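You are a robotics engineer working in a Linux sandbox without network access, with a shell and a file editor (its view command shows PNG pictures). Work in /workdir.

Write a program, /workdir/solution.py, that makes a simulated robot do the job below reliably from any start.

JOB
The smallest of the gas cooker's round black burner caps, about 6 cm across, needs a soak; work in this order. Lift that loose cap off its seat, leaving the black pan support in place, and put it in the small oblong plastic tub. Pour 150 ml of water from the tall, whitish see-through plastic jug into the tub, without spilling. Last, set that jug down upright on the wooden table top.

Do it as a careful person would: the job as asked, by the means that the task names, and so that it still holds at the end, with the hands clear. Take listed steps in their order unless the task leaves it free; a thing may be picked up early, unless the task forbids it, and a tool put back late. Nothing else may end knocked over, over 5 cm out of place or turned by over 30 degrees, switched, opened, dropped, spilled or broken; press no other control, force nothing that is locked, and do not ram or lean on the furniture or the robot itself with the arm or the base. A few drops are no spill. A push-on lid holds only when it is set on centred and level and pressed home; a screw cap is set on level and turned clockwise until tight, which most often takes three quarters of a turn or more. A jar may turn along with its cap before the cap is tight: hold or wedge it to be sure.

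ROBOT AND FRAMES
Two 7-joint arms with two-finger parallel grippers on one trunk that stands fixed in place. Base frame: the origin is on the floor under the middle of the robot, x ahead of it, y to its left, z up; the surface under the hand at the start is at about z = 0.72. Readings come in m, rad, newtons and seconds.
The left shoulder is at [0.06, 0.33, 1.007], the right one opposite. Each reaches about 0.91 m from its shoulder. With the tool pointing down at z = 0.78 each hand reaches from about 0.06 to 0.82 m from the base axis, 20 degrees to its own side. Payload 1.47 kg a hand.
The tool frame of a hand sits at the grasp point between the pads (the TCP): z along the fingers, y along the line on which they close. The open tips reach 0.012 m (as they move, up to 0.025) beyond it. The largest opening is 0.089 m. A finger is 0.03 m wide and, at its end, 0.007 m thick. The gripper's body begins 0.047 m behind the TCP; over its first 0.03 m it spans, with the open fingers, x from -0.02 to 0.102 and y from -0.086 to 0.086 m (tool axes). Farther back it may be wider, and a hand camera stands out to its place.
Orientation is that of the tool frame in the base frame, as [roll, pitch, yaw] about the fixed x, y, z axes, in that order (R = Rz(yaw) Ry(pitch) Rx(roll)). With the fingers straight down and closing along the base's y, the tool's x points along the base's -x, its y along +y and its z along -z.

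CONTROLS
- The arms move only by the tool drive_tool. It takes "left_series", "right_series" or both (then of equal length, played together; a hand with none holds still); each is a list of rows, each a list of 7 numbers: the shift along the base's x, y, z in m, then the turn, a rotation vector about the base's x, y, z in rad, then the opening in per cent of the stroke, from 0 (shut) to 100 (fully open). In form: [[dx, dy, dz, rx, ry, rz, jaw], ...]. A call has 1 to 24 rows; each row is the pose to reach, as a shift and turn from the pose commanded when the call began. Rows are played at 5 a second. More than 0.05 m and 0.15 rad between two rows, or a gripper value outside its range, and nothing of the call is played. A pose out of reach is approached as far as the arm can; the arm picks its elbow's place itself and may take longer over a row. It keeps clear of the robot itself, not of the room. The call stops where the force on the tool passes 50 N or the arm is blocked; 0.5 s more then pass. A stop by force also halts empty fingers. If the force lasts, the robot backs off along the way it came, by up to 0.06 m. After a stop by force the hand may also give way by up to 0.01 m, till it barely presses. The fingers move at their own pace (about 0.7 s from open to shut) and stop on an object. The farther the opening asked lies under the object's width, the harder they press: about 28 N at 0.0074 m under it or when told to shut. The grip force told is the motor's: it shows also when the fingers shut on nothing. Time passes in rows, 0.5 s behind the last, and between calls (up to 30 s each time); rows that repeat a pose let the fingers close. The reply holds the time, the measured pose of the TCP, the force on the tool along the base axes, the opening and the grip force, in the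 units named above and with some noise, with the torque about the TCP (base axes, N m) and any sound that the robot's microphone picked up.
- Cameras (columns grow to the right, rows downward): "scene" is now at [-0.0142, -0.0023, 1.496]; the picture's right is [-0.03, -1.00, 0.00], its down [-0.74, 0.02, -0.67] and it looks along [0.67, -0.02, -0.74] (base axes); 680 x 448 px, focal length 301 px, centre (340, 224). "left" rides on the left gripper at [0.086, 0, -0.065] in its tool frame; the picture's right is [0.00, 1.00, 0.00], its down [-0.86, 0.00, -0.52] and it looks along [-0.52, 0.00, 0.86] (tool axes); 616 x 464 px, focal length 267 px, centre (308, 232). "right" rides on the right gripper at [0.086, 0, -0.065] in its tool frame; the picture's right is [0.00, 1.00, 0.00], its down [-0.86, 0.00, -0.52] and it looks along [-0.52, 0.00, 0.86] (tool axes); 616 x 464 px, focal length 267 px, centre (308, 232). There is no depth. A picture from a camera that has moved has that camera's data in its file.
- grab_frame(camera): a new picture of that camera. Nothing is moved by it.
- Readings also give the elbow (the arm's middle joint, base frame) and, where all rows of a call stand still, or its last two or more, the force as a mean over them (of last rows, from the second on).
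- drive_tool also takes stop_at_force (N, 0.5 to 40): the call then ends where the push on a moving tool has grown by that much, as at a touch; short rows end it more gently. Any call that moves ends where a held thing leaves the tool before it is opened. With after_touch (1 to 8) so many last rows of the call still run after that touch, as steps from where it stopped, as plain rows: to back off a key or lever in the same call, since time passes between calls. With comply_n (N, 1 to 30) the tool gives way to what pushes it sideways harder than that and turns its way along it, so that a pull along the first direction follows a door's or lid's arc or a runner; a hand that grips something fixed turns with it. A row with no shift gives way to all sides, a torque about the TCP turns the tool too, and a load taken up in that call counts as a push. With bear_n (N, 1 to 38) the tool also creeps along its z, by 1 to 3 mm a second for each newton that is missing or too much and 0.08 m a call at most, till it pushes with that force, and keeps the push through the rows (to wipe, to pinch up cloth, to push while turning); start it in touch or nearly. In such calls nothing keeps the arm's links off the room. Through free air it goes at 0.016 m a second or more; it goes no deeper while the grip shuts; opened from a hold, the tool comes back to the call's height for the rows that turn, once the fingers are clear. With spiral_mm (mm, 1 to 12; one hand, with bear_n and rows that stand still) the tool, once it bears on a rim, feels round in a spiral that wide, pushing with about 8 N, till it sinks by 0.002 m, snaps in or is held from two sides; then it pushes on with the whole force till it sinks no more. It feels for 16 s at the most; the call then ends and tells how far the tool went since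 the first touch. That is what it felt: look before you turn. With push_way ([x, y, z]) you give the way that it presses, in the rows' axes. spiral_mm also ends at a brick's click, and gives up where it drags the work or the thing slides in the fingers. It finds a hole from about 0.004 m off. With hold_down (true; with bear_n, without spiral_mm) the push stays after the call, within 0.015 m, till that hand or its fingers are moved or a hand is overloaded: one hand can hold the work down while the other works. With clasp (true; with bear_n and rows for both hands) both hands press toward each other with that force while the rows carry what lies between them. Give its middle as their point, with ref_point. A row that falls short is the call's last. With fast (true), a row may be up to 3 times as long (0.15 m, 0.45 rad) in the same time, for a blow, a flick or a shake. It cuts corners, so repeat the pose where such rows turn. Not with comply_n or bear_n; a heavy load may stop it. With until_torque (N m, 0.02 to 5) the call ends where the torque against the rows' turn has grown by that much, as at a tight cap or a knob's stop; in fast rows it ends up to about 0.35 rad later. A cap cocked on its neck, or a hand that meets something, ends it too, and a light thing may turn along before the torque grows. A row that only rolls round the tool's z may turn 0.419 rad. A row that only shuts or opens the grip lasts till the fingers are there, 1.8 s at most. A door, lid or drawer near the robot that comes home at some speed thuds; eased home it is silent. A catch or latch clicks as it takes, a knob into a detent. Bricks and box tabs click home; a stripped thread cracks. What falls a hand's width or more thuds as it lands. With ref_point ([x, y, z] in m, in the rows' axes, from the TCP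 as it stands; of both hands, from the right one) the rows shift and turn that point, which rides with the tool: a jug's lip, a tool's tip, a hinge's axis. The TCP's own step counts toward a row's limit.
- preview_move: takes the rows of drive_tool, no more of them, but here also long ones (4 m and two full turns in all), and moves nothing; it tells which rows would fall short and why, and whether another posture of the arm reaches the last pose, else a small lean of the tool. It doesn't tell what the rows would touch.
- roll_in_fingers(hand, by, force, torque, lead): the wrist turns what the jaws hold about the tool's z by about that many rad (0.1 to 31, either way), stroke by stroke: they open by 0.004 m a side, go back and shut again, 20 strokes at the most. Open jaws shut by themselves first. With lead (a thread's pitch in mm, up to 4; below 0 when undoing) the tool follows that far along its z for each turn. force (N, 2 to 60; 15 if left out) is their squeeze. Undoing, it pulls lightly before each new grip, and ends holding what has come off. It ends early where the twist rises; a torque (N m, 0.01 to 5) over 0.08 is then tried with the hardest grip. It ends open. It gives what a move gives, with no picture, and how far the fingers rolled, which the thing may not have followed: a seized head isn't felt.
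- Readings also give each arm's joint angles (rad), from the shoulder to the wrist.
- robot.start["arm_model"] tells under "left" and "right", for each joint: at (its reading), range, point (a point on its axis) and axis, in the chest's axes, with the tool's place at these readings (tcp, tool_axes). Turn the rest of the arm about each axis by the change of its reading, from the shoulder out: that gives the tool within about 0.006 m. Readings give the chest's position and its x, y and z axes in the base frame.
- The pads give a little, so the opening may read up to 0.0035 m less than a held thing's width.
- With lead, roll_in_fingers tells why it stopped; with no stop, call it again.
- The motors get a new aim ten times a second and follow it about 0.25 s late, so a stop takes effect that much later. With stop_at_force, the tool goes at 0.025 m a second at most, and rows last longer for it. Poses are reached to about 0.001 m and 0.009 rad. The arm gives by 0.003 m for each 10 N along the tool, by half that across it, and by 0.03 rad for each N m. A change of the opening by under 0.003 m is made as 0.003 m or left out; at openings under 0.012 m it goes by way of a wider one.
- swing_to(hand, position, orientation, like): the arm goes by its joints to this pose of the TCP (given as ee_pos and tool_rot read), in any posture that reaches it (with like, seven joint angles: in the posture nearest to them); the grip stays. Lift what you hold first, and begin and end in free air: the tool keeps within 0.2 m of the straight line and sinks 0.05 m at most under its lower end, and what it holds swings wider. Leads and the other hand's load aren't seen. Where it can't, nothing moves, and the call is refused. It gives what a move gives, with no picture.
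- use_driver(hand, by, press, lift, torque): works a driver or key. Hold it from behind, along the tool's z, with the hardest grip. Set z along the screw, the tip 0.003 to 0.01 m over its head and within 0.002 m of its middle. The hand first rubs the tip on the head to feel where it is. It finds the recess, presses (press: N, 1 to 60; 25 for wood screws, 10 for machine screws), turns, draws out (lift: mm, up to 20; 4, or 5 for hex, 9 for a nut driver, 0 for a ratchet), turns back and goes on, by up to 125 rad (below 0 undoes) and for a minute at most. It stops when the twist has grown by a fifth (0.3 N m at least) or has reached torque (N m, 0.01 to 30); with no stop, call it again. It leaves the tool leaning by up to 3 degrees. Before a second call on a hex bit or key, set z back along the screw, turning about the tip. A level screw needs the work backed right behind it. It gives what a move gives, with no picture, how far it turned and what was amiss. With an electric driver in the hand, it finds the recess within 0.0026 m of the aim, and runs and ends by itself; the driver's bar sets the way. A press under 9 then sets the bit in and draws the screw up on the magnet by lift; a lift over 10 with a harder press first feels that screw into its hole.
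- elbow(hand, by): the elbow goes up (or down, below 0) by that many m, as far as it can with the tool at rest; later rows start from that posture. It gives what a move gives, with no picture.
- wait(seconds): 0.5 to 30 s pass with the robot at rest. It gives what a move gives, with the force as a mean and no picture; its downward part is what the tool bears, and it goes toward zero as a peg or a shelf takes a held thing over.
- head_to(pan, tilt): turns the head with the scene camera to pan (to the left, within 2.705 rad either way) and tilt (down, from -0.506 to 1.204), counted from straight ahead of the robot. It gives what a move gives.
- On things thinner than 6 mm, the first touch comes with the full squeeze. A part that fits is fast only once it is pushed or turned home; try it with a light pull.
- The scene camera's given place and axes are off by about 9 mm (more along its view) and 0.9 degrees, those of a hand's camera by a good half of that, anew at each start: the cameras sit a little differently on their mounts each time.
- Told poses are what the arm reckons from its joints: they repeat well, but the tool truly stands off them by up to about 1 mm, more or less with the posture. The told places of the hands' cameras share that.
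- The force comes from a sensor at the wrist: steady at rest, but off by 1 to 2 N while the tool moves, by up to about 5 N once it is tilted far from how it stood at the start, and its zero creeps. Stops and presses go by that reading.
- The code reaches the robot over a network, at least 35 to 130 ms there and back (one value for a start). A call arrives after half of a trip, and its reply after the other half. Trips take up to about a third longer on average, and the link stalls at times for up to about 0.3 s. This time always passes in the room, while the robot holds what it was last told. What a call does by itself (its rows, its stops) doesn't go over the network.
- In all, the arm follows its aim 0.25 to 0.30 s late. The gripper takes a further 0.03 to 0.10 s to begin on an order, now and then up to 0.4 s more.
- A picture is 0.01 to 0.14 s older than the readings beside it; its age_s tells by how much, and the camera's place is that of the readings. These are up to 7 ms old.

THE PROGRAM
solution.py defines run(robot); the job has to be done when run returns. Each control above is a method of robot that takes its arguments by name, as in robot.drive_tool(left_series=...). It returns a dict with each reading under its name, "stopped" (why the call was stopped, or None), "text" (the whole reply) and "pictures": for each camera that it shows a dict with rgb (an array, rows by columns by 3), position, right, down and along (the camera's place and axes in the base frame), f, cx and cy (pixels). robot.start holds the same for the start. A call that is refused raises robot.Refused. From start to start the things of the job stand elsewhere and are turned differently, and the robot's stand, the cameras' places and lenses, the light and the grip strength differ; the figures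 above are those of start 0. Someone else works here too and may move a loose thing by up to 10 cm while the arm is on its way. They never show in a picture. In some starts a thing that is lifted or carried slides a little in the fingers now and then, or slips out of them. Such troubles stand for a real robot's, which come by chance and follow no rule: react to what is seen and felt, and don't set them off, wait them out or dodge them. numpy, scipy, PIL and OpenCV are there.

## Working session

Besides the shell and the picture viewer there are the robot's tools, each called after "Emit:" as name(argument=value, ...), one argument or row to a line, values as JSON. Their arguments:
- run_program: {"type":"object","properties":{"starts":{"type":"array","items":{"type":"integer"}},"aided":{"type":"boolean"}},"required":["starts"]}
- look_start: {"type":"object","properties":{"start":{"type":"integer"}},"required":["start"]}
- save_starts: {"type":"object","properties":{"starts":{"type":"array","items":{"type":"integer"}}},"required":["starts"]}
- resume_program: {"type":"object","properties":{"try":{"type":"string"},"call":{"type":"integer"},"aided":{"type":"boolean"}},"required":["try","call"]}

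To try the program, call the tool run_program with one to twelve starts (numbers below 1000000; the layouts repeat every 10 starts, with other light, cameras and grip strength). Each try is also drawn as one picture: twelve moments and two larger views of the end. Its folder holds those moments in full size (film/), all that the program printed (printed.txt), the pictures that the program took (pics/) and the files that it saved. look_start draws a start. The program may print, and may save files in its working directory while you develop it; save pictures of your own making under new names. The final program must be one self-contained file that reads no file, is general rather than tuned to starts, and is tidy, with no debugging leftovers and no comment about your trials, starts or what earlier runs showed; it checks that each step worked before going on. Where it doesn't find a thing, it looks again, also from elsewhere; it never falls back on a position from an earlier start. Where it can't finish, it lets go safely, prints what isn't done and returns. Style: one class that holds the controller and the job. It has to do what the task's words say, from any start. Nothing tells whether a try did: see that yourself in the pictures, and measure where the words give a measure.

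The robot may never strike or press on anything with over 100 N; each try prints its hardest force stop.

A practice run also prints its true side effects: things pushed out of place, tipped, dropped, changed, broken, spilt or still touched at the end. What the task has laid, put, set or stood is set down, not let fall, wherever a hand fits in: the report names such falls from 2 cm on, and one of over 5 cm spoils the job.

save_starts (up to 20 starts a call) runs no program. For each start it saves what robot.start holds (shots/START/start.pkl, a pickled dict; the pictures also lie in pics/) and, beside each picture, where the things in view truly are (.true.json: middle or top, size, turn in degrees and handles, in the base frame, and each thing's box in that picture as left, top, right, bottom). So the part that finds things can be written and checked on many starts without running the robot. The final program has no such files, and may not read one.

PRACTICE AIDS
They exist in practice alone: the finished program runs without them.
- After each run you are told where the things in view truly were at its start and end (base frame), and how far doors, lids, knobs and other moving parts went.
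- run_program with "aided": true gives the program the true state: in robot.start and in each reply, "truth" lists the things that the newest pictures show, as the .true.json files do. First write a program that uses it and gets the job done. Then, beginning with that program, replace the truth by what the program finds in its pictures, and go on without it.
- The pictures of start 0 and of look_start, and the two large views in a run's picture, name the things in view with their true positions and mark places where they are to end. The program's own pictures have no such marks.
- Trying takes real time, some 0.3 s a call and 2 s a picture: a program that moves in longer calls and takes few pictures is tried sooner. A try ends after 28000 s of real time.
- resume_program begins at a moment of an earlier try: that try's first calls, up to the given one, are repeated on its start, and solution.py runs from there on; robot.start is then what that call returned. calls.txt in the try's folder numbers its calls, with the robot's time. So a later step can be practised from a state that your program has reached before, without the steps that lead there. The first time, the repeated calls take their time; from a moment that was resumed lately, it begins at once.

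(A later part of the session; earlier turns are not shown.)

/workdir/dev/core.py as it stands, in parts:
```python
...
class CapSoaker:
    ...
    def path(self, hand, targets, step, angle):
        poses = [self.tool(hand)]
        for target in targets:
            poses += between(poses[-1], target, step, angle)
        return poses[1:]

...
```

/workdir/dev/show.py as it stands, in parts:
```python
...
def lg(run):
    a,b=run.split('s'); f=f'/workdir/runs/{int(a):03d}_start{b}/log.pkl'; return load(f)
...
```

```bash
cd /workdir && cut -c1-260 runs/009_start2/dev.txt | sed -n 1,220p
```

```text
[   0.0] > survey call 0
[   1.3] > park call 1 left
[   9.7] < park  L[ 0.95 -1.14 -1.66  2.05  0.34  1.58 -1.69] R[ 0.56  0.21  0.18  1.4  -0.04  1.53 -2.4 ]
[   9.7]    mount left [-3.9 -2.5 -3.4] [ 2.2 -3.4 -3.9] share 0.76
[   9.7] > park call 5 right
[  20.1] < park  L[ 0.95 -1.14 -1.66  2.05  0.34  1.58 -1.69] R[-0.32 -0.62  0.17  2.4   0.1   1.35  1.37]
[  20.1]    mount right [ 4.8 -3.4  5.3] [ 3.2 -1.9  0.3] share 0.91
[  20.1]    sight tub 10_scene (0.4547 0.4223 0.7200 y145.2 t0.0)
[  20.1]    search tub (0.4480 0.4356 0.7200 y145.2 t-0.0) score 0.49
[  20.1]    fit tub ['11_left', '12_right'] (0.4484 0.4387 0.7195 y145.5 t-0.0) share 0.87
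[  20.1]    sight jug 13_scene (0.6381 0.1220 0.8310 y1.6 t-0.0)
[  20.1] < survey  (0.4484 0.4387 0.7195 y145.5 t-0.0) cap [ 0.701 -0.012  0.83 ] y180.0 t0 tub [0.447 0.44  0.741] y-34.0 t0 jug [0.62  0.127 0.937] y-4.0 t0
[  20.1] > cap_into_tub call 13
[  20.1] > park call 13 right
[  20.1] < park  L[ 0.95 -1.14 -1.66  2.05  0.34  1.58 -1.69] R[-0.32 -0.62  0.17  2.4   0.1   1.35  1.37]
[  20.1] > park call 13 left
[  20.1] < park  L[ 0.95 -1.14 -1.66  2.05  0.34  1.58 -1.69] R[-0.32 -0.62  0.17  2.4   0.1   1.35  1.37]
[  20.1] > find_tub call 13 right
[  20.1]    search tub (0.4484 0.4387 0.7195 y145.5 t-0.0) score 0.77
[  20.1]    fit tub ['14_scene', '15_right'] (0.4487 0.4386 0.7193 y145.2 t0.0) share 0.83
[  20.1] < find_tub True (0.4487 0.4386 0.7193 y145.2 t0.0) cap [ 0.701 -0.012  0.83 ] y180.0 t0 tub [0.447 0.44  0.741] y-34.0 t0 jug [0.62  0.127 0.937] y-4.0 t0
[  20.1] > cap_in_tub call 15
[  20.1]    search cap (0.4827 0.4286 0.7223 y145.2 t0.0) score 0.22
[  20.1] < cap_in_tub False 
[  20.1]    sight cap 17_scene (0.7025 -0.0182 0.8250 y2.0 t-0.0)
[  20.1] > take_cap call 17 (0.7025 -0.0182 0.8250 y-0.0 t-0.0)
[  20.1] > clear_jug_from call 17
[  20.1]    sight jug 18_scene (0.6383 0.1219 0.8310 y-4.3 t-0.0)
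[  20.1] < clear_jug_from  
[  20.1] > roll_toward call 18 right (0.7025 -0.0182 0.8900 y135.0 t-179.3)
[  23.3] < roll_toward  L[ 0.95 -1.14 -1.67  2.05  0.34  1.58 -1.69] R[-0.13 -0.61  0.03  2.4   0.01  1.35  0.66]
[  27.5]    search cap (0.7009 -0.0115 0.8250 y-0.0 t-0.0) score 0.86
[  27.5]    fit cap ['21_right'] (0.7020 -0.0124 0.8265 y-0.0 t0.1) share 1.00
[  27.5]    fit cap ['21_right'] (0.7020 -0.0124 0.8265 y-0.0 t0.1) share 1.00
[  28.8]    search cap (0.7020 -0.0108 0.8265 y-0.0 t-0.0) score 0.74
[  28.8]    fit cap ['23_right'] (0.7015 -0.0120 0.8258 y0.0 t-0.3) share 0.66
[  28.8]    fit cap ['23_right'] (0.7015 -0.0120 0.8257 y0.0 t-0.3) share 0.66
[  30.2] > feel call 24 right (0.7009 -0.0123 0.8403 y138.1 t-179.1)
[  32.8] < feel False 
[  40.6] < take_cap  L[ 0.95 -1.14 -1.67  2.05  0.34  1.58 -1.69] R[ 0.08 -0.02  0.6   2.34  0.    0.78  1.46]
[  40.6] > deliver_cap call 29
[  40.6] > find_tub call 29 right
[  40.6]    search tub (0.4521 0.4453 0.7193 y145.2 t-0.0) score 0.54
[  40.6]    fit tub ['30_scene', '31_right'] (0.4530 0.4460 0.7196 y145.8 t-0.0) share 0.74
[  40.6] < find_tub False (0.4530 0.4460 0.7196 y145.8 t-0.0) cap [ 0.401 -0.06   0.865] y179.0 t1 tub [0.447 0.44  0.741] y-34.0 t0 jug [0.62  0.127 0.937] y-4.0 t0
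[  40.6] > bring_cap call 31 right (0.3600 0.0400 0.7196 y-130.0 t-180.0)
[  40.6] > clear_jug_from call 31
[  40.6]    sight jug 32_scene (0.6382 0.1219 0.8310 y-3.8 t-0.0)
[  40.6] < clear_jug_from  
[  42.0] > roll_toward call 33 right (0.3600 0.0400 0.7196 y-130.0 t-180.0)
[  43.6] < roll_toward  L[ 0.95 -1.14 -1.67  2.05  0.34  1.58 -1.69] R[ 0.11 -0.02  0.56  2.34  0.    0.78 -0.19]
[  45.2] < bring_cap  L[ 0.95 -1.14 -1.67  2.05  0.34  1.58 -1.69] R[ 0.26  0.16  0.65  2.15 -0.13  0.86  0.1 ]
[  45.2] > find_tub call 35 right
[  45.2]    search tub (0.4530 0.4427 0.7196 y145.8 t-0.0) score 0.48
[  45.2]    fit tub ['36_scene', '37_right'] (0.4484 0.4387 0.7197 y145.2 t0.0) share 0.97
[  45.2] < find_tub False (0.4484 0.4387 0.7197 y145.2 t0.0) cap [0.36  0.041 0.865] y-85.0 t1 tub [0.447 0.44  0.741] y-34.0 t0 jug [0.62  0.127 0.937] y-4.0 t0
[  45.2] > bring_cap call 37 right (0.3600 0.0400 0.7197 y-130.0 t-180.0)
[  45.2] > clear_jug_from call 37
[  45.2]    sight jug 38_scene (0.6430 0.1238 0.8310 y0.4 t-0.0)
[  45.2] < clear_jug_from  
[  45.2] < bring_cap  L[ 0.95 -1.14 -1.67  2.05  0.34  1.58 -1.69] R[ 0.26  0.16  0.65  2.15 -0.13  0.86  0.1 ]
[  45.2] > find_tub call 38 right
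[  45.2]    search tub (0.4484 0.4387 0.7197 y145.2 t-0.0) score 0.47
[  45.2]    fit tub ['39_scene', '40_right'] (0.4483 0.4385 0.7197 y145.2 t0.0) share 0.97
[  45.2] < find_tub True (0.4483 0.4385 0.7197 y145.2 t0.0) cap [0.36  0.041 0.865] y-85.0 t1 tub [0.447 0.44  0.741] y-34.0 t0 jug [0.62  0.127 0.937] y-4.0 t0
[  45.2] > lay_cap call 40 right (0.3600 0.0400 0.7197 y-130.0 t-180.0)
[  48.3] > feel call 41 right (0.3600 0.0400 0.7535 y-130.0 t-180.0)
[  50.7] < feel False 
[  50.7] > feel call 42 right (0.3600 0.0400 0.7275 y-130.0 t-180.0)
[  50.7] touch 43 drive_tool stopped in row 9 (right hand): the [2.3, -0.6, 0.9] [-0.2, -0.3, 0.6]
[  53.1] < feel True 
[  55.8] < lay_cap  L[ 0.95 -1.14 -1.66  2.05  0.34  1.58 -1.69] R[ 0.27  0.35  0.62  2.2  -0.32  0.68  0.25]
[  55.8] < deliver_cap  
[  55.8] > park call 45 right
[  64.2] < park  L[ 0.95 -1.14 -1.66  2.05  0.34  1.58 -1.69] R[-0.31 -0.62  0.16  2.41  0.1   1.35  1.36]
[  64.2] > park call 48 left
[  64.2] < park  L[ 0.95 -1.14 -1.66  2.05  0.34  1.58 -1.69] R[-0.31 -0.62  0.16  2.41  0.1   1.35  1.36]
[  64.2] > find_tub call 48 right
[  64.2]    search tub (0.4483 0.4385 0.7197 y145.2 t-0.0) score 0.81
[  64.2]    fit tub ['49_scene', '50_right'] (0.4485 0.4383 0.7194 y145.3 t0.0) share 0.88
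[  64.2] < find_tub True (0.4485 0.4383 0.7194 y145.3 t0.0) cap [0.361 0.04  0.725] y-85.0 t0 tub [0.447 0.44  0.741] y-34.0 t0 jug [0.62  0.127 0.937] y-4.0 t0
[  64.2] > cap_in_tub call 50
[  64.2]    search cap (0.4825 0.4283 0.7224 y145.3 t0.0) score 0.23
[  64.2] < cap_in_tub False 
[  64.2]    sight cap 52_scene (0.3593 0.0378 0.7194 y0.0 t-0.0)
[  64.2] > take_cap call 52 (0.3593 0.0378 0.7194 y-0.0 t-0.0)
[  64.2] > stand_jug call 52
[  64.2] < stand_jug  L[ 0.95 -1.14 -1.66  2.05  0.34  1.58 -1.69] R[-0.31 -0.62  0.16  2.41  0.1   1.35  1.36]
[  68.1] > roll_toward call 53 left (0.3593 0.0378 0.7944 y130.0 t-180.0)
[  69.1] < roll_toward  L[ 0.44 -0.56 -0.71  2.22 -0.36  1.39 -0.99] R[-0.31 -0.62  0.16  2.41  0.1   1.35  1.36]
[  73.2]    search cap (0.3609 0.0395 0.7194 y-0.0 t-0.0) score 0.96
[  73.2]    fit cap ['56_left'] (0.3611 0.0405 0.7206 y-0.0 t-0.2) share 0.95
[  73.2]    fit cap ['56_left'] (0.3611 0.0405 0.7206 y-0.0 t-0.2) share 0.95
[  74.5]    search cap (0.3594 0.0405 0.7206 y-0.0 t-0.0) score 0.88
[  74.5]    fit cap ['58_left'] (0.3607 0.0411 0.7200 y-0.0 t-0.6) share 0.88
[  74.5]    fit cap ['58_left'] (0.3607 0.0411 0.7200 y-0.0 t-0.6) share 0.87
[  75.8] > feel call 59 left (0.3607 0.0411 0.7309 y130.0 t-180.0)
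[  75.8] touch 60 drive_tool stopped in row 11 (left hand): the [-0.2, 0.4, 0.6] [0.0, 0.6, -0.4]
[  78.7] < feel True 
[  84.5] < take_cap  L[ 0.81  0.12 -0.04  2.44  0.    0.59 -0.1 ] R[-0.31 -0.62  0.16  2.4   0.1   1.35  1.36]
[  84.5] > deliver_cap call 64
[  84.5] > find_tub call 64 left
[  84.5]    search tub (0.4518 0.4450 0.7194 y145.3 t-0.0) score 0.21
[  84.5]    fit tub ['65_scene', '66_left'] (0.4551 0.4472 0.7193 y143.9 t-0.0) share 0.63
[  84.5] < find_tub False (0.4551 0.4472 0.7193 y143.9 t-0.0) cap [0.36  0.041 0.787] y-85.0 t0 tub [0.447 0.44  0.741] y-34.0 t0 jug [0.62  0.127 0.937] y-4.0 t0
[  84.5] > bring_cap call 66 left (0.4551 0.4472 0.7223 y-36.1 t-180.0)
[  86.0] > roll_toward call 67 left (0.4551 0.4472 0.7223 y-36.1 t-180.0)
[  86.0] STOPPED 68 drive_tool stopped in row 8 (left hand): the held thing left the tool; the commanded pose is now the measured one [0.1, 0.1, 0.0] [-0.5, 0.5, 0.0]
[  86.0] SOUND 68 ['heard: thud']
[  87.9] ! roll_toward RuntimeError('the left wrist was stopped: stopped in row 8 (left hand): the held thing left the tool; the commanded pose is now the measured one') L[ 0.69 -0.05  0.08  2.37 -0.    0.82  2.38] R[-0.31 -0.62  0.16  2.41  0.1   1.35  1.36]
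[  87.9] ! bring_cap RuntimeError('the left wrist was stopped: stopped in row 8 (left hand): the held thing left the tool; the commanded pose is now the measured one') L[ 0.69 -0.05  0.08  2.37 -0.    0.82  2.38] R[-0.31 -0.62  0.16  2.41  0.1   1.35  1.36]
[  87.9] ! deliver_cap RuntimeError('the left wrist was stopped: stopped in row 8 (left hand): the held thing left the tool; the commanded pose is now the measured one') L[ 0.69 -0.05  0.08  2.37 -0.    0.82  2.38] R[-0.31 -0.62  0.16  2.41  0.1   1.35  1.36]
[  87.9] ! cap_into_tub RuntimeError('the left wrist was stopped: stopped in row 8 (left hand): the held thing left the tool; the commanded pose is now the measured one') L[ 0.69 -0.05  0.08  2.37 -0.    0.82  2.38] R[-0.31 -0.62  0.16  2.41  0.1   1.35  1.36]
[  87.9] > cap_into_tub call 68
[  87.9] > park call 68 right
[  87.9] < park  L[ 0.69 -0.05  0.08  2.37 -0.    0.82  2.38] R[-0.31 -0.62  0.16  2.41  0.1   1.35  1.36]
[  87.9] > park call 68 left
[  97.6] < park  L[ 0.95 -1.14 -1.67  2.05  0.35  1.58 -1.7 ] R[-0.31 -0.62  0.16  2.4   0.1   1.35  1.36]
[  97.6] > find_tub call 71 right
[  97.6]    search tub (0.4484 0.4405 0.7193 y143.9 t-0.0) score 0.79
[  97.6]    fit tub ['72_scene', '73_right'] (0.4484 0.4385 0.7192 y145.4 t0.0) share 0.87
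[  97.6] < find_tub False (0.4484 0.4385 0.7192 y145.4 t0.0) cap [0.238 0.099 0.725] y106.0 t180 tub [0.447 0.44  0.741] y-34.0 t0 jug [0.62  0.127 0.937] y-4.0 t0
[  97.6] > cap_in_tub call 73
[  97.6]    search cap (0.4824 0.4285 0.7222 y145.4 t0.0) score 0.23
[  97.6] < cap_in_tub False 
[  97.6]    sight cap 75_scene (0.2354 0.0984 0.7192 y0.0 t0.0)
[  97.6] > take_cap call 75 (0.2354 0.0984 0.7192 y-0.0 t-0.0)
[  97.6] > stand_jug call 75
[  97.6] < stand_jug  L[ 0.95 -1.14 -1.67  2.05  0.35  1.58 -1.7 ] R[-0.31 -0.62  0.16  2.4   0.1   1.35  1.36]
[ 101.6] > roll_toward call 76 left (0.2354 0.0984 0.7942 y120.0 t-180.0)
[ 102.6] < roll_toward  L[ 0.48 -0.58 -0.74  2.21 -0.39  1.4  -1.14] R[-0.31 -0.62  0.16  2.41  0.1   1.35  1.36]
[ 106.5]    search cap (0.2371 0.0984 0.7192 y-0.0 t-0.0) score 0.95
[ 106.5]    fit cap ['79_left'] (0.2378 0.0993 0.7182 y-0.0 t-0.1) share 0.91
[ 106.5]    fit cap ['79_left'] (0.2378 0.0993 0.7182 y-0.0 t-0.1) share 0.91
[ 108.0]    search cap (0.2378 0.0993 0.7182 y-0.0 t-0.0) score 0.99
[ 108.0]    fit cap ['81_left'] (0.2378 0.1001 0.7175 y-0.0 t-0.3) share 0.90
[ 108.0]    fit cap ['81_left'] (0.2378 0.1001 0.7175 y-0.0 t-0.3) share 0.90
[ 109.3] > feel call 82 left (0.2378 0.1001 0.7283 y120.0 t-180.0)
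[ 109.3] touch 83 drive_tool stopped in row 11 (left hand): the [-0.2, 0.1, 0.8] [-0.3, -0.1, -0.4]
[ 112.1] < feel True 
[ 118.0] < take_cap  L[ 0.74 -0.28  0.21  2.87  0.1   0.55 -0.2 ] R[-0.31 -0.62  0.16  2.4   0.1   1.35  1.36]
[ 118.0] > deliver_cap call 87
[ 118.0] > find_tub call 87 left
[ 118.0]    search tub (0.5584 0.4619 0.7192 y130.4 t-0.0) score 0.10
[ 118.0]    fit tub ['88_scene', '89_left'] (0.5556 0.4548 0.7192 y128.3 t-0.0) share 0.38
[ 123.6] ! find_tub RuntimeError('the scene camera does not show the tub') L[ 0.74 -0.28  0.21  2.87  0.1   0.55 -0.2 ] R[-0.31 -0.62  0.16  2.4   0.1   1.35  1.36]
[ 123.6] ! deliver_cap RuntimeError('the scene camera does not show the tub') L[ 0.74 -0.28  0.21  2.87  0.1   0.55 -0.2 ] R[-0.31 -0.62  0.16  2.4   0.1   1.35  1.36]
[ 123.6] ! cap_into_tub RuntimeError('the scene camera does not show the tub') L[ 0.74 -0.28  0.21  2.87  0.1   0.55 -0.2 ] R[-0.31 -0.62  0.16  2.4   0.1   1.35  1.36]
[ 123.6] > cap_into_tub call 96
[ 123.6] > deliver_cap call 96
[ 123.6] > find_tub call 96 left
[ 123.6]    search tub (0.5584 0.4619 0.7192 y130.4 t-0.0) score 0.10
[ 123.6]    fit tub ['97_scene', '98_left'] (0.5558 0.4550 0.7192 y129.5 t0.0) share 0.36
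[ 129.6] ! find_tub RuntimeError('the scene camera does not show the tub') L[ 0.74 -0.28  0.21  2.87  0.1   0.55 -0.2 ] R[-0.31 -0.62  0.16  2.41  0.1   1.35  1.36]
[ 129.6] ! deliver_cap RuntimeError('the scene camera does not show the tub') L[ 0.74 -0.28  0.21  2.87  0.1   0.55 -0.2 ] R[-0.31 -0.62  0.16  2.41  0.1   1.35  1.36]
[ 129.6] ! cap_into_tub RuntimeError('the scene camera does not show the tub') L[ 0.74 -0.28  0.21  2.87  0.1   0.55 -0.2 ] R[-0.31 -0.62  0.16  2.41  0.1   1.35  1.36]
[ 129.6] > cap_into_tub call 105
[ 129.6] > deliver_cap call 105
[ 129.6] > find_tub call 105 left
[ 129.6]    search tub (0.5684 0.4485 0.7192 y130.4 t-0.0) score 0.11
[ 129.6]    fit tub ['106_scene', '107_left'] (0.5668 0.4431 0.7192 y134.7 t-0.0) share 0.37
[ 135.5] ! find_tub RuntimeError('the scene camera does not show the tub') L[ 0.74 -0.28  0.21  2.87  0.1   0.55 -0.2 ] R[-0.31 -0.62  0.16  2.41  0.1   1.35  1.36]
[ 135.5] ! deliver_cap RuntimeError('the scene camera does not show the tub') L[ 0.74 -0.28  0.21  2.87  0.1   0.55 -0.2 ] R[-0.31 -0.62  0.16  2.41  0.1   1.35  1.36]
[ 135.5] ! cap_into_tub RuntimeError('the scene camera does not show the tub') L[ 0.74 -0.28  0.21  2.87  0.1   0.55 -0.2 ] R[-0.31 -0.62  0.16  2.41  0.1   1.35  1.36]
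[ 135.5] > cap_into_tub call 114
[ 135.5] > deliver_cap call 114
[ 135.5] > find_tub call 114 left
[ 135.5]    search tub (0.5584 0.4619 0.7192 y130.4 t-0.0) score 0.10
[ 135.5]    fit tub ['115_scene', '116_left'] (0.5553 0.4551 0.7192 y128.7 t-0.0) share 0.36
[ 141.6] ! find_tub RuntimeError('the scene camera does not show the tub') L[ 0.74 -0.28  0.21  2.87  0.1   0.55 -0.2 ] R[-0.31 -0.62  0.16  2.4   0.1   1.35  1.36]
[ 141.6] ! deliver_cap RuntimeError('the scene camera does not show the tub') L[ 0.74 -0.28  0.21  2.87  0.1   0.55 -0.2 ] R[-0.31 -0.62  0.16  2.4   0.1   1.35  1.36]
[ 141.6] ! cap_into_tub RuntimeError('the scene camera does not show the tub') L[ 0.74 -0.28  0.21  2.87  0.1   0.55 -0.2 ] R[-0.31 -0.62  0.16  2.4   0.1   1.35  1.36]
[ 141.6] > put_cap_down call 123
[ 141.6] > bring_cap call 123 left (0.3600 0.0400 0.7192 y130.0 t-180.0)
[ 143.3] > roll_toward call 124 left (0.3600 0.0400 0.7192 y130.0 t-180.0)
[ 143.3] < roll_toward  L[ 0.74 -0.52  0.18  2.78  0.11  0.87 -0.22] R[-0.31 -0.62  0.16  2.4   0.1   1.35  1.36]
[ 143.3] STOPPED 125 drive_tool stopped in row 6 (left hand): the held thing left the tool; the commanded pose is now the measured one [-0.1, -0.1, 0.4] [0.1, 0.0, -0.5]
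[ 145.2] ! bring_cap RuntimeError('the left arm was stopped: stopped in row 6 (left hand): the held thing left the tool; the commanded pose is now the measured one') L[ 0.61 -0.05  0.16  2.37  0.02  0.82 -0.12] R[-0.31 -0.62  0.16  2.4   0.1   1.35  1.36]
[ 145.2] ! put_cap_down RuntimeError('the left arm was stopped: stopped in row 6 (left hand): the held thing left the tool; the commanded pose is now the measured one') L[ 0.61 -0.05  0.16  2.37  0.02  0.82 -0.12] R[-0.31 -0.62  0.16  2.4   0.1   1.35  1.36]
[ 145.2] > put_cap_down call 125
[ 145.2] < put_cap_down  
[ 145.2] > stand_jug call 125
[ 145.2] < stand_jug  L[ 0.61 -0.05  0.16  2.37  0.02  0.82 -0.12] R[-0.31 -0.62  0.16  2.4   0.1   1.35  1.36]
[ 145.2] > park call 125 right
[ 145.2] < park  L[ 0.61 -0.05  0.16  2.37  0.02  0.82 -0.12] R[-0.31 -0.62  0.16  2.4   0.1   1.35  1.36]
[ 145.2] > park call 125 left
[ 152.4] < park  L[ 0.95 -1.14 -1.67  2.05  0.35  1.58 -1.7 ] R[-0.31 -0.62  0.16  2.41  0.1   1.35  1.36]
[ 152.4] END real 246 s cpu 10
```

```bash
cd /workdir && cut -c1-230 runs/009_start3/dev.txt | sed -n 1,110p
```

```text
[   0.0] > survey call 0
[   1.3] > park call 1 left
[   7.4] < park  L[ 0.95 -1.13 -1.67  2.05  0.35  1.58 -1.7 ] R[ 0.92 -0.3  -0.25  1.83 -0.07  1.6  -2.47]
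[   7.4]    mount left [-2.2  3.7  1. ] [0.4 3.5 2.2] share 0.68
[   7.4] > park call 5 right
[  16.9] < park  L[ 0.95 -1.13 -1.67  2.05  0.35  1.58 -1.7 ] R[-0.33 -0.63  0.18  2.41  0.1   1.35  1.36]
[  16.9]    mount right [ 3.1 -2.9  1.4] [ -3.6  -8.1 -14.2] share 0.83
[  16.9]    sight tub 10_scene (0.3739 0.0914 0.7200 y124.0 t-0.0)
[  16.9]    search tub (0.3672 0.0781 0.7200 y124.0 t-0.0) score 0.82
[  16.9]    fit tub ['11_left', '12_right'] (0.3684 0.0799 0.7190 y123.6 t-0.0) share 0.65
[  16.9]    sight jug 13_scene (0.6379 0.0672 0.8310 y-0.8 t-0.0)
[  16.9] < survey  (0.3684 0.0799 0.7190 y123.6 t-0.0) cap [ 0.701 -0.062  0.83 ] y180.0 t0 tub [0.366 0.089 0.741] y-56.0 t0 jug [0.62  0.077 0.937] y-4.0 t0
[  16.9] > cap_into_tub call 13
[  16.9] > park call 13 right
[  16.9] < park  L[ 0.95 -1.13 -1.67  2.05  0.35  1.58 -1.7 ] R[-0.33 -0.63  0.18  2.41  0.1   1.35  1.36]
[  16.9] > park call 13 left
[  16.9] < park  L[ 0.95 -1.13 -1.67  2.05  0.35  1.58 -1.7 ] R[-0.33 -0.63  0.18  2.41  0.1   1.35  1.36]
[  16.9] > find_tub call 13 right
[  16.9]    search tub (0.3651 0.0765 0.7190 y123.6 t-0.0) score 0.87
[  16.9]    fit tub ['14_scene', '15_right'] (0.3687 0.0796 0.7186 y123.9 t0.0) share 0.78
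[  16.9] < find_tub True (0.3687 0.0796 0.7186 y123.9 t0.0) cap [ 0.701 -0.062  0.83 ] y180.0 t0 tub [0.366 0.089 0.741] y-56.0 t0 jug [0.62  0.077 0.937] y-4.0 t0
[  16.9] > cap_in_tub call 15
[  16.9]    search cap (0.4147 0.1356 0.7216 y123.9 t0.0) score 0.34
[  16.9] < cap_in_tub False 
[  16.9]    sight cap 17_scene (0.7018 -0.0686 0.8250 y-0.8 t-0.0)
[  16.9] > take_cap call 17 (0.7018 -0.0686 0.8250 y-0.0 t-0.0)
[  16.9] > clear_jug_from call 17
[  16.9]    sight jug 18_scene (0.6380 0.0672 0.8310 y-0.8 t-0.0)
[  16.9] < clear_jug_from  
[  16.9] > roll_toward call 18 right (0.7018 -0.0686 0.8900 y135.0 t-180.0)
[  20.2] < roll_toward  L[ 0.95 -1.13 -1.67  2.05  0.35  1.58 -1.7 ] R[-0.15 -0.61  0.04  2.4   0.02  1.35  0.67]
[  24.0]    search cap (0.7018 -0.0619 0.8250 y-0.0 t-0.0) score 0.83
[  24.0]    fit cap ['21_right'] (0.7017 -0.0631 0.8262 y-0.0 t-0.0) share 0.95
[  24.0]    fit cap ['21_right'] (0.7017 -0.0631 0.8262 y-0.0 t-0.0) share 0.95
[  25.6]    search cap (0.7017 -0.0631 0.8262 y-0.0 t-0.0) score 0.66
[  25.6]    fit cap ['23_right'] (0.7021 -0.0636 0.8272 y0.0 t-0.1) share 0.66
[  25.6]    fit cap ['23_right'] (0.7021 -0.0636 0.8272 y0.0 t-0.1) share 0.66
[  26.9] > feel call 24 right (0.7021 -0.0636 0.8430 y138.7 t-180.0)
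[  29.4] < feel False 
[  37.2] < take_cap  L[ 0.95 -1.13 -1.67  2.05  0.35  1.58 -1.7 ] R[ 0.04 -0.1   0.53  2.41  0.07  0.82  1.31]
[  37.2] > deliver_cap call 29
[  37.2] > find_tub call 29 right
[  37.2]    search tub (0.3654 0.0830 0.7186 y123.9 t-0.0) score 0.70
[  37.2]    fit tub ['30_scene', '31_right'] (0.3676 0.0801 0.7192 y124.3 t-0.0) share 0.82
[  37.2] < find_tub True (0.3676 0.0801 0.7192 y124.3 t-0.0) cap [ 0.4   -0.107  0.868] y177.0 t0 tub [0.366 0.089 0.741] y-56.0 t0 jug [0.62  0.077 0.937] y-4.0 t0
[  37.2] > bring_cap call 31 right (0.3676 0.0801 0.7222 y-55.7 t-180.0)
[  37.2] > clear_jug_from call 31
[  37.2]    sight jug 32_scene (0.6380 0.0672 0.8310 y-0.8 t-0.0)
[  37.2] < clear_jug_from  
[  38.7] > roll_toward call 33 right (0.3676 0.0801 0.7222 y-55.7 t-180.0)
[  40.9] < roll_toward  L[ 0.95 -1.13 -1.67  2.05  0.35  1.58 -1.7 ] R[ 0.21 -0.09  0.37  2.41  0.04  0.82 -1.47]
[  43.2] < bring_cap  L[ 0.95 -1.13 -1.67  2.05  0.35  1.58 -1.7 ] R[ 0.44  0.28  0.52  2.   -0.17  0.92 -1.12]
[  43.2] > find_tub call 35 right
[  43.2]    search tub (0.3642 0.0867 0.7192 y124.3 t-0.0) score 0.59
[  43.2]    fit tub ['36_scene', '37_right'] (0.3654 0.0899 0.7189 y124.1 t0.0) share 0.83
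[  43.2] < find_tub False (0.3654 0.0899 0.7189 y124.1 t0.0) cap [0.368 0.081 0.867] y-14.0 t0 tub [0.366 0.089 0.741] y-56.0 t0 jug [0.62  0.077 0.937] y-4.0 t0
[  43.2] > bring_cap call 37 right (0.3654 0.0899 0.7219 y-55.9 t-180.0)
[  43.2] > clear_jug_from call 37
[  48.2] ! clear_jug_from RuntimeError('the scene camera does not show the jug') L[ 0.95 -1.13 -1.67  2.05  0.35  1.58 -1.7 ] R[ 0.44  0.28  0.52  2.   -0.17  0.92 -1.12]
[  48.2] ! bring_cap RuntimeError('the scene camera does not show the jug') L[ 0.95 -1.13 -1.67  2.05  0.35  1.58 -1.7 ] R[ 0.44  0.28  0.52  2.   -0.17  0.92 -1.12]
[  48.2] ! deliver_cap RuntimeError('the scene camera does not show the jug') L[ 0.95 -1.13 -1.67  2.05  0.35  1.58 -1.7 ] R[ 0.44  0.28  0.52  2.   -0.17  0.92 -1.12]
[  48.2] ! cap_into_tub RuntimeError('the scene camera does not show the jug') L[ 0.95 -1.13 -1.67  2.05  0.35  1.58 -1.7 ] R[ 0.44  0.28  0.52  2.   -0.17  0.92 -1.12]
[  48.2] > cap_into_tub call 44
[  48.2] > deliver_cap call 44
[  48.2] > find_tub call 44 right
[  48.2]    search tub (0.3688 0.0799 0.7189 y124.1 t-0.0) score 0.59
[  48.2]    fit tub ['45_scene', '46_right'] (0.3705 0.0821 0.7188 y124.1 t0.0) share 0.64
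[  48.2] < find_tub False (0.3705 0.0821 0.7188 y124.1 t0.0) cap [0.368 0.081 0.867] y-14.0 t0 tub [0.366 0.089 0.741] y-56.0 t0 jug [0.62  0.077 0.937] y-4.0 t0
[  48.2] > bring_cap call 46 right (0.3705 0.0821 0.7218 y-55.9 t-180.0)
[  48.2] > clear_jug_from call 46
[  53.4] ! clear_jug_from RuntimeError('the scene camera does not show the jug') L[ 0.95 -1.13 -1.67  2.05  0.35  1.58 -1.7 ] R[ 0.44  0.28  0.52  2.   -0.17  0.92 -1.12]
[  53.4] ! bring_cap RuntimeError('the scene camera does not show the jug') L[ 0.95 -1.13 -1.67  2.05  0.35  1.58 -1.7 ] R[ 0.44  0.28  0.52  2.   -0.17  0.92 -1.12]
[  53.4] ! deliver_cap RuntimeError('the scene camera does not show the jug') L[ 0.95 -1.13 -1.67  2.05  0.35  1.58 -1.7 ] R[ 0.44  0.28  0.52  2.   -0.17  0.92 -1.12]
[  53.4] ! cap_into_tub RuntimeError('the scene camera does not show the jug') L[ 0.95 -1.13 -1.67  2.05  0.35  1.58 -1.7 ] R[ 0.44  0.28  0.52  2.   -0.17  0.92 -1.12]
[  53.4] > cap_into_tub call 53
[  53.4] > deliver_cap call 53
[  53.4] > find_tub call 53 right
[  53.4]    search tub (0.3672 0.0887 0.7188 y124.1 t-0.0) score 0.58
[  53.4]    fit tub ['54_scene', '55_right'] (0.3655 0.0898 0.7188 y124.2 t0.0) share 0.82
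[  53.4] < find_tub False (0.3655 0.0898 0.7188 y124.2 t0.0) cap [0.368 0.081 0.867] y-14.0 t0 tub [0.366 0.089 0.741] y-56.0 t0 jug [0.62  0.077 0.937] y-4.0 t0
[  53.4] > bring_cap call 55 right (0.3655 0.0898 0.7218 y-55.8 t-180.0)
[  53.4] > clear_jug_from call 55
[  58.7] ! clear_jug_from RuntimeError('the scene camera does not show the jug') L[ 0.95 -1.13 -1.67  2.05  0.35  1.58 -1.7 ] R[ 0.44  0.28  0.52  2.   -0.17  0.92 -1.12]
[  58.7] ! bring_cap RuntimeError('the scene camera does not show the jug') L[ 0.95 -1.13 -1.67  2.05  0.35  1.58 -1.7 ] R[ 0.44  0.28  0.52  2.   -0.17  0.92 -1.12]
[  58.7] ! deliver_cap RuntimeError('the scene camera does not show the jug') L[ 0.95 -1.13 -1.67  2.05  0.35  1.58 -1.7 ] R[ 0.44  0.28  0.52  2.   -0.17  0.92 -1.12]
[  58.7] ! cap_into_tub RuntimeError('the scene camera does not show the jug') L[ 0.95 -1.13 -1.67  2.05  0.35  1.58 -1.7 ] R[ 0.44  0.28  0.52  2.   -0.17  0.92 -1.12]
[  58.7] > cap_into_tub call 62
[  58.7] > deliver_cap call 62
[  58.7] > find_tub call 62 right
[  58.7]    search tub (0.3688 0.0798 0.7188 y124.2 t-0.0) score 0.59
[  58.7]    fit tub ['63_scene', '64_right'] (0.3706 0.0820 0.7187 y124.0 t0.0) share 0.67
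[  58.7] < find_tub False (0.3706 0.0820 0.7187 y124.0 t0.0) cap [0.368 0.081 0.867] y-14.0 t0 tub [0.366 0.089 0.741] y-56.0 t0 jug [0.62  0.077 0.937] y-4.0 t0
[  58.7] > bring_cap call 64 right (0.3706 0.0820 0.7217 y-56.0 t-180.0)
[  58.7] > clear_jug_from call 64
[  63.9] ! clear_jug_from RuntimeError('the scene camera does not show the jug') L[ 0.95 -1.13 -1.67  2.05  0.35  1.58 -1.7 ] R[ 0.44  0.28  0.52  2.   -0.17  0.92 -1.12]
[  63.9] ! bring_cap RuntimeError('the scene camera does not show the jug') L[ 0.95 -1.13 -1.67  2.05  0.35  1.58 -1.7 ] R[ 0.44  0.28  0.52  2.   -0.17  0.92 -1.12]
[  63.9] ! deliver_cap RuntimeError('the scene camera does not show the jug') L[ 0.95 -1.13 -1.67  2.05  0.35  1.58 -1.7 ] R[ 0.44  0.28  0.52  2.   -0.17  0.92 -1.12]
[  63.9] ! cap_into_tub RuntimeError('the scene camera does not show the jug') L[ 0.95 -1.13 -1.67  2.05  0.35  1.58 -1.7 ] R[ 0.44  0.28  0.52  2.   -0.17  0.92 -1.12]
[  63.9] > cap_into_tub call 71
[  63.9] > deliver_cap call 71
[  63.9] > find_tub call 71 right
[  63.9]    search tub (0.3673 0.0886 0.7187 y124.0 t-0.0) score 0.59
[  63.9]    fit tub ['72_scene', '73_right'] (0.3655 0.0898 0.7189 y124.2 t0.0) share 0.82
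[  63.9] < find_tub False (0.3655 0.0898 0.7189 y124.2 t0.0) cap [0.368 0.081 0.867] y-14.0 t0 tub [0.366 0.089 0.741] y-56.0 t0 jug [0.62  0.077 0.937] y-4.0 t0
[  63.9] > bring_cap call 73 right (0.3655 0.0898 0.7219 y-55.8 t-180.0)
[  63.9] > clear_jug_from call 73
[  69.1] ! clear_jug_from RuntimeError('the scene camera does not show the jug') L[ 0.95 -1.13 -1.67  2.05  0.35  1.58 -1.7 ] R[ 0.44  0.28  0.52  2.   -0.17  0.92 -1.12]
[  69.1] ! bring_cap RuntimeError('the scene camera does not show the jug') L[ 0.95 -1.13 -1.67  2.05  0.35  1.58 -1.7 ] R[ 0.44  0.28  0.52  2.   -0.17  0.92 -1.12]
[  69.1] ! deliver_cap RuntimeError('the scene camera does not show the jug') L[ 0.95 -1.13 -1.67  2.05  0.35  1.58 -1.7 ] R[ 0.44  0.28  0.52  2.   -0.17  0.92 -1.12]
[  69.1] ! cap_into_tub RuntimeError('the scene camera does not show the jug') L[ 0.95 -1.13 -1.67  2.05  0.35  1.58 -1.7 ] R[ 0.44  0.28  0.52  2.   -0.17  0.92 -1.12]
```

```bash
cd /workdir && cat > dev/calls.py <<'EOF'
import sys; sys.path.insert(0,'/workdir/dev')
from show import *
L=lg(sys.argv[1]); lo,hi=map(int,sys.argv[2].split('-')); h=sys.argv[3]
for n,name,k,r,t in L['calls']:
    if lo<=n<=hi and name not in('grab_frame','preview_move'):
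        print(n,name,'t%.1f'%r['clock'],np.round(r[h+'_ee_pos'],4),'open %.4f'%r[h+'_opening'],'F',r[h+'_finger_force'],r[h+'_contact_force'],len(k.get(h+'_series',[])),(r.get('stopped') or '')[:60])
EOF
python3 dev/calls.py 9s2 24-45 right; python3 dev/calls.py 9s2 58-70 left; python3 dev/calls.py 9s2 82-88 left;  python3 dev/calls.py 9s2 122-126 left; python3 dev/show.py dev/m.png 3 0.8 9s2:31,37,66,89,58,81
```

```text
24 drive_tool t30.2 [ 0.701  -0.0123  0.8585] open 0.0821 F 0.1 [-0.1, 0.0, 0.1] 3 
25 drive_tool t32.8 [ 0.7006 -0.0128  0.8406] open 0.0821 F 0.1 [0.0, -0.1, 0.1] 10 
26 drive_tool t34.5 [ 0.7007 -0.0128  0.8409] open 0.0635 F 28.3 [0.5, 0.0, 2.2] 1 
27 drive_tool t36.1 [ 0.7006 -0.0129  0.8523] open 0.0635 F 27.7 [-0.3, -0.3, -0.8] 5 
28 drive_tool t37.4 [ 0.7008 -0.0126  0.8793] open 0.0635 F 27.2 [-0.5, -0.1, -0.9] 3 
29 drive_tool t40.6 [ 0.4    -0.0591  0.8786] open 0.0632 F 27.7 [-0.3, 0.2, -0.9] 13 
33 drive_tool t42.0 [ 0.4003 -0.058   0.8796] open 0.0632 F 27.9 [-0.7, 0.1, -0.6] 2 
34 drive_tool t43.6 [ 0.4005 -0.0581  0.8793] open 0.0632 F 26.9 [0.3, -0.3, -1.1] 5 
35 drive_tool t45.2 [0.3592 0.0398 0.8789] open 0.0632 F 28.0 [-0.4, 0.3, -1.2] 5 
41 drive_tool t48.3 [0.3599 0.04   0.796 ] open 0.0632 F 27.4 [-0.1, -0.2, -1.1] 6 
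42 drive_tool t50.7 [0.3604 0.04   0.7537] open 0.0632 F 28.3 [0.0, 0.1, -0.5] 9 
43 drive_tool t53.1 [0.3603 0.0399 0.7409] open 0.0632 F 27.6 [-0.2, -0.3, 0.6] 14 stopped in row 9 (right hand): the force on the tool changed
44 drive_tool t54.2 [0.3603 0.0399 0.7409] open 0.0760 F 0.1 [0.0, -0.2, -0.1] 1 
45 drive_tool t55.8 [0.3597 0.0402 0.8009] open 0.0760 F 0.1 [-0.3, 0.3, -0.4] 5 
59 drive_tool t75.8 [0.361  0.0414 0.7539] open 0.0821 F 0.0 [0.0, -0.1, 0.2] 3 
60 drive_tool t78.7 [0.3605 0.0409 0.7351] open 0.0821 F 0.0 [-0.2, 0.4, 0.6] 12 stopped in row 11 (left hand): the force on the tool changed
61 drive_tool t79.7 [0.3607 0.0407 0.7418] open 0.0821 F 0.0 [0.0, 0.0, -0.1] 2 
62 drive_tool t81.2 [0.3608 0.0406 0.7421] open 0.0641 F 28.1 [0.0, -0.2, 0.1] 1 
63 drive_tool t82.8 [0.3606 0.0408 0.7535] open 0.0641 F 27.8 [0.0, 0.1, -0.6] 5 
64 drive_tool t84.5 [0.3605 0.0413 0.8036] open 0.0641 F 28.0 [0.1, 0.3, -0.7] 5 
67 drive_tool t86.0 [0.3607 0.0407 0.8792] open 0.0635 F 27.2 [0.0, -0.1, -0.7] 3 
68 drive_tool t87.9 [0.3611 0.0406 0.8792] open 0.0032 F 2.9 [0.1, 0.1, 0.0] 8 stopped in row 8 (left hand): the held thing left the tool; 
69 drive_tool t91.5 [0.3816 0.4921 1.0362] open 0.0000 F 19.9 [-0.1, -0.2, -0.1] 15 
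70 drive_tool t93.4 [0.3816 0.4926 1.0363] open 0.0887 F 0.2 [0.1, -0.1, -0.3] 1 
82 drive_tool t109.3 [0.2385 0.1003 0.7516] open 0.0821 F 0.0 [-0.1, 0.0, 0.3] 3 
83 drive_tool t112.1 [0.2376 0.0994 0.7347] open 0.0821 F 0.2 [-0.2, 0.1, 0.8] 12 stopped in row 11 (left hand): the force on the tool changed
84 drive_tool t113.1 [0.2373 0.0991 0.741 ] open 0.0821 F 0.0 [-0.2, 0.0, 0.3] 2 
85 drive_tool t114.8 [0.2374 0.0991 0.7411] open 0.0635 F 28.2 [-0.1, -0.1, 0.1] 1 
86 drive_tool t116.5 [0.2376 0.0997 0.7531] open 0.0635 F 27.7 [0.0, -0.2, -0.6] 5 
87 drive_tool t118.0 [0.2371 0.0997 0.8031] open 0.0635 F 27.8 [-0.2, 0.0, -0.5] 5 
122 head_to t141.6 [0.237  0.0998 0.8029] open 0.0635 F 27.7 [-0.3, -0.3, -0.3] 0 
124 drive_tool t143.3 [0.2376 0.1    0.8793] open 0.0635 F 27.9 [-0.3, 0.2, -0.3] 3 
125 drive_tool t145.2 [0.3588 0.0403 0.8788] open 0.0000 F 22.2 [-0.1, -0.1, 0.4] 6 stopped in row 6 (left hand): the held thing left the tool; 
126 drive_tool t149.0 [0.3816 0.4925 1.0359] open 0.0000 F 22.2 [-0.2, -0.1, 0.1] 15 
```

View /workdir/dev/m.png

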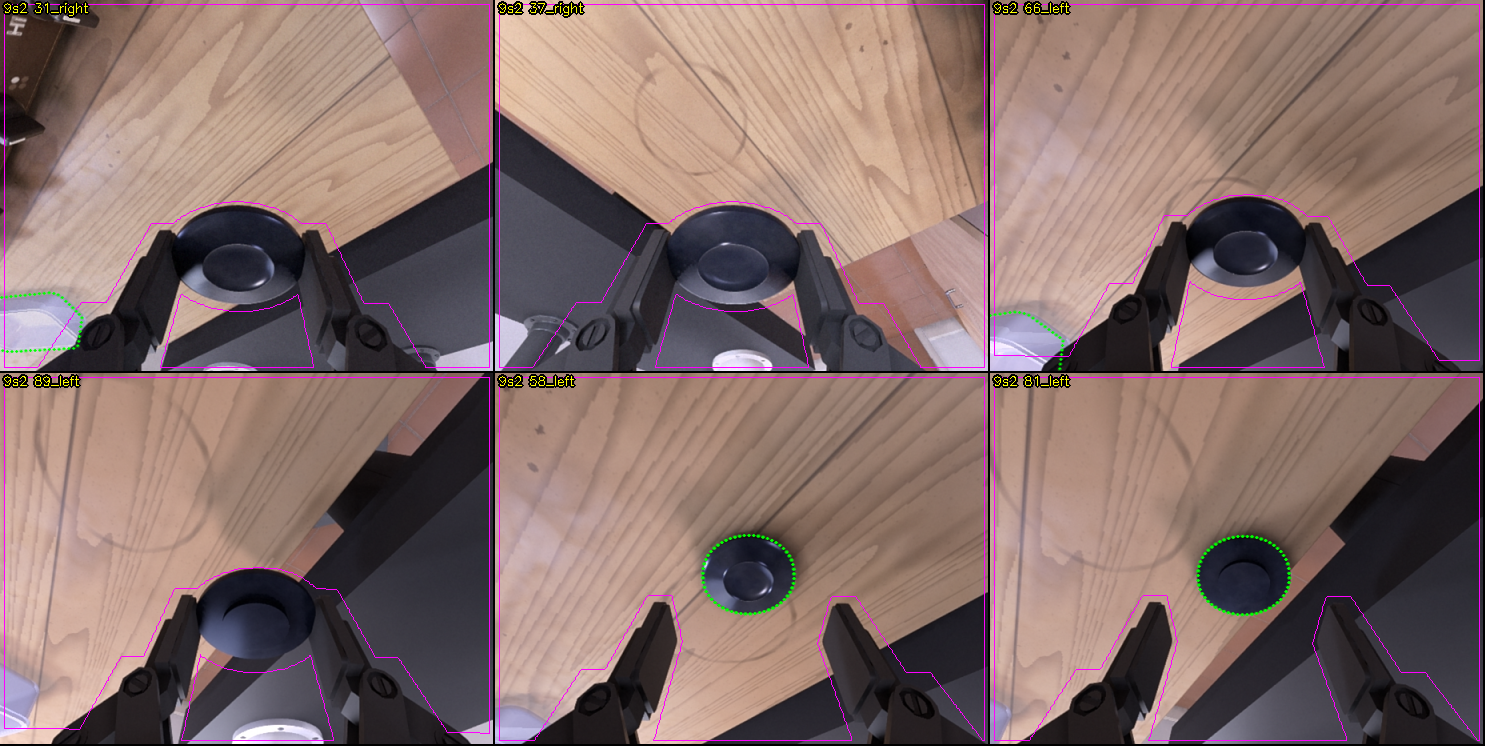

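```bash
cd /workdir && ls runs/009_start2 runs/009_start2/film; cat runs/009_start2/printed.txt | cut -c1-200 | tail -20; sed -n 60,72p runs/009_start2/calls.txt | cut -c1-250; ls /workdir /workdir/runs/009_start2/pics | head -40
```

```text
runs/009_start2:
calls.txt
dev.txt
film
film.png
log.pkl
pics
printed.txt
solution.py

runs/009_start2/film:
00_0s.png
01_22s.png
02_41s.png
03_46s.png
04_73s.png
05_98s.png
06_118s.png
07_124s.png
08_132s.png
09_136s.png
10_140s.png
11_152s.png
[ 123.6] ! cap_into_tub RuntimeError('the scene camera does not show the tub') L[ 0.74 -0.28  0.21  2.87  0.1   0.55 -0.2 ] R[-0.31 -0.62  0.16  2.4   0.1   1.35  1.36]
Trouble in putting the cap in the tub: the scene camera does not show the tub
[ 129.6] ! find_tub RuntimeError('the scene camera does not show the tub') L[ 0.74 -0.28  0.21  2.87  0.1   0.55 -0.2 ] R[-0.31 -0.62  0.16  2.41  0.1   1.35  1.36]
[ 129.6] ! deliver_cap RuntimeError('the scene camera does not show the tub') L[ 0.74 -0.28  0.21  2.87  0.1   0.55 -0.2 ] R[-0.31 -0.62  0.16  2.41  0.1   1.35  1.36]
[ 129.6] ! cap_into_tub RuntimeError('the scene camera does not show the tub') L[ 0.74 -0.28  0.21  2.87  0.1   0.55 -0.2 ] R[-0.31 -0.62  0.16  2.41  0.1   1.35  1.36]
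Trouble in putting the cap in the tub: the scene camera does not show the tub
[ 135.5] ! find_tub RuntimeError('the scene camera does not show the tub') L[ 0.74 -0.28  0.21  2.87  0.1   0.55 -0.2 ] R[-0.31 -0.62  0.16  2.41  0.1   1.35  1.36]
[ 135.5] ! deliver_cap RuntimeError('the scene camera does not show the tub') L[ 0.74 -0.28  0.21  2.87  0.1   0.55 -0.2 ] R[-0.31 -0.62  0.16  2.41  0.1   1.35  1.36]
[ 135.5] ! cap_into_tub RuntimeError('the scene camera does not show the tub') L[ 0.74 -0.28  0.21  2.87  0.1   0.55 -0.2 ] R[-0.31 -0.62  0.16  2.41  0.1   1.35  1.36]
Trouble in putting the cap in the tub: the scene camera does not show the tub
[ 141.6] ! find_tub RuntimeError('the scene camera does not show the tub') L[ 0.74 -0.28  0.21  2.87  0.1   0.55 -0.2 ] R[-0.31 -0.62  0.16  2.4   0.1   1.35  1.36]
[ 141.6] ! deliver_cap RuntimeError('the scene camera does not show the tub') L[ 0.74 -0.28  0.21  2.87  0.1   0.55 -0.2 ] R[-0.31 -0.62  0.16  2.4   0.1   1.35  1.36]
[ 141.6] ! cap_into_tub RuntimeError('the scene camera does not show the tub') L[ 0.74 -0.28  0.21  2.87  0.1   0.55 -0.2 ] R[-0.31 -0.62  0.16  2.4   0.1   1.35  1.36]
Trouble in putting the cap in the tub: the scene camera does not show the tub
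[ 143.3] STOPPED 125 drive_tool stopped in row 6 (left hand): the held thing left the tool; the commanded pose is now the measured one [-0.1, -0.1, 0.4] [0.1, 0.0, -0.5]
[ 145.2] ! bring_cap RuntimeError('the left arm was stopped: stopped in row 6 (left hand): the held thing left the tool; the commanded pose is now the measured one') L[ 0.61 -0.05  0.16  2.37  0.02  0
[ 145.2] ! put_cap_down RuntimeError('the left arm was stopped: stopped in row 6 (left hand): the held thing left the tool; the commanded pose is now the measured one') L[ 0.61 -0.05  0.16  2.37  0.02
Trouble in letting go: the left arm was stopped: stopped in row 6 (left hand): the held thing left the tool; the commanded pose is now the measured one
Not done: putting the cap in the tub; pouring 150 ml into the tub; standing the jug on the table.
[ 152.4] END real 246 s cpu 10
60 78.7 s drive_tool
61 79.7 s drive_tool
62 81.2 s drive_tool
63 82.8 s drive_tool
64 84.5 s drive_tool
65 84.5 s grab_frame
66 84.7 s grab_frame
67 86.0 s drive_tool
68 87.9 s drive_tool
69 91.5 s drive_tool
70 93.4 s drive_tool
71 97.6 s swing_to
72 97.7 s grab_frame
/workdir:
dev
pics
runs
shots
solution.py
start0

/workdir/runs/009_start2/pics:
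000_left.json
000_left.png
000_right.json
000_right.png
000_scene.json
000_scene.png
006_left.json
006_left.png
011_right.json
011_right.png
012_scene.json
012_scene.png
013_left.json
013_left.png
014_right.json
014_right.png
015_scene.json
015_scene.png
016_scene.json
016_scene.png
017_right.json
017_right.png
018_scene.json
018_scene.png
019_scene.json
019_scene.png
020_scene.json
020_scene.png
024_right.json
024_right.png
026_right.json
```

```bash
cd /workdir && grep -h "STOPPED\|SOUND" runs/*/dev.txt | cut -c1-200; grep -n "take_cap\|lay_cap\|feel\|touch" runs/007_start2/dev.txt | cut -c1-200 | head -40; python3 dev/show.py dev/m.png 3 0.8 9s3:11,12,14,15,36,37
```

```text
[  73.8] STOPPED 62 drive_tool stopped in row 8 (right hand): the force on the tool changed by as much as was asked; the commanded pose now lies on the row's line, as far along as the tool got [0.0, 0
[  69.4] STOPPED 60 drive_tool stopped in row 8 (right hand): the force on the tool changed by as much as was asked; the commanded pose now lies on the row's line, as far along as the tool got [-0.4, 
[  86.0] STOPPED 68 drive_tool stopped in row 8 (left hand): the held thing left the tool; the commanded pose is now the measured one [0.1, 0.1, 0.0] [-0.5, 0.5, 0.0]
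[  86.0] SOUND 68 ['heard: thud']
[ 143.3] STOPPED 125 drive_tool stopped in row 6 (left hand): the held thing left the tool; the commanded pose is now the measured one [-0.1, -0.1, 0.4] [0.1, 0.0, -0.5]
[  83.9] STOPPED 102 drive_tool stopped in row 13 (right hand): the held thing left the tool; the commanded pose is now the measured one [0.1, -0.5, -0.1] [0.1, -0.2, 0.1]
[  83.9] SOUND 102 ['heard: thud']
[  87.2] SOUND 103 ['heard: thud']
29:[  21.5] > take_cap call 21 (0.7018 -0.0180 0.8250 y-0.0 t-0.0)
39:[  31.7] > feel call 28 right (0.7013 -0.0126 0.8404 y138.2 t-179.0)
40:[  34.3] < feel False 
41:[  41.9] < take_cap  L[-0.44  0.43 -0.7   1.92  1.03  2.36 -2.48] R[-0.98  0.14  1.67  2.33 -0.2   0.8   1.61]
63:[  52.0] > feel call 45 left (0.5366 0.1408 0.9849 y85.7 t-90.0)
64:[  55.0] < feel False 
```

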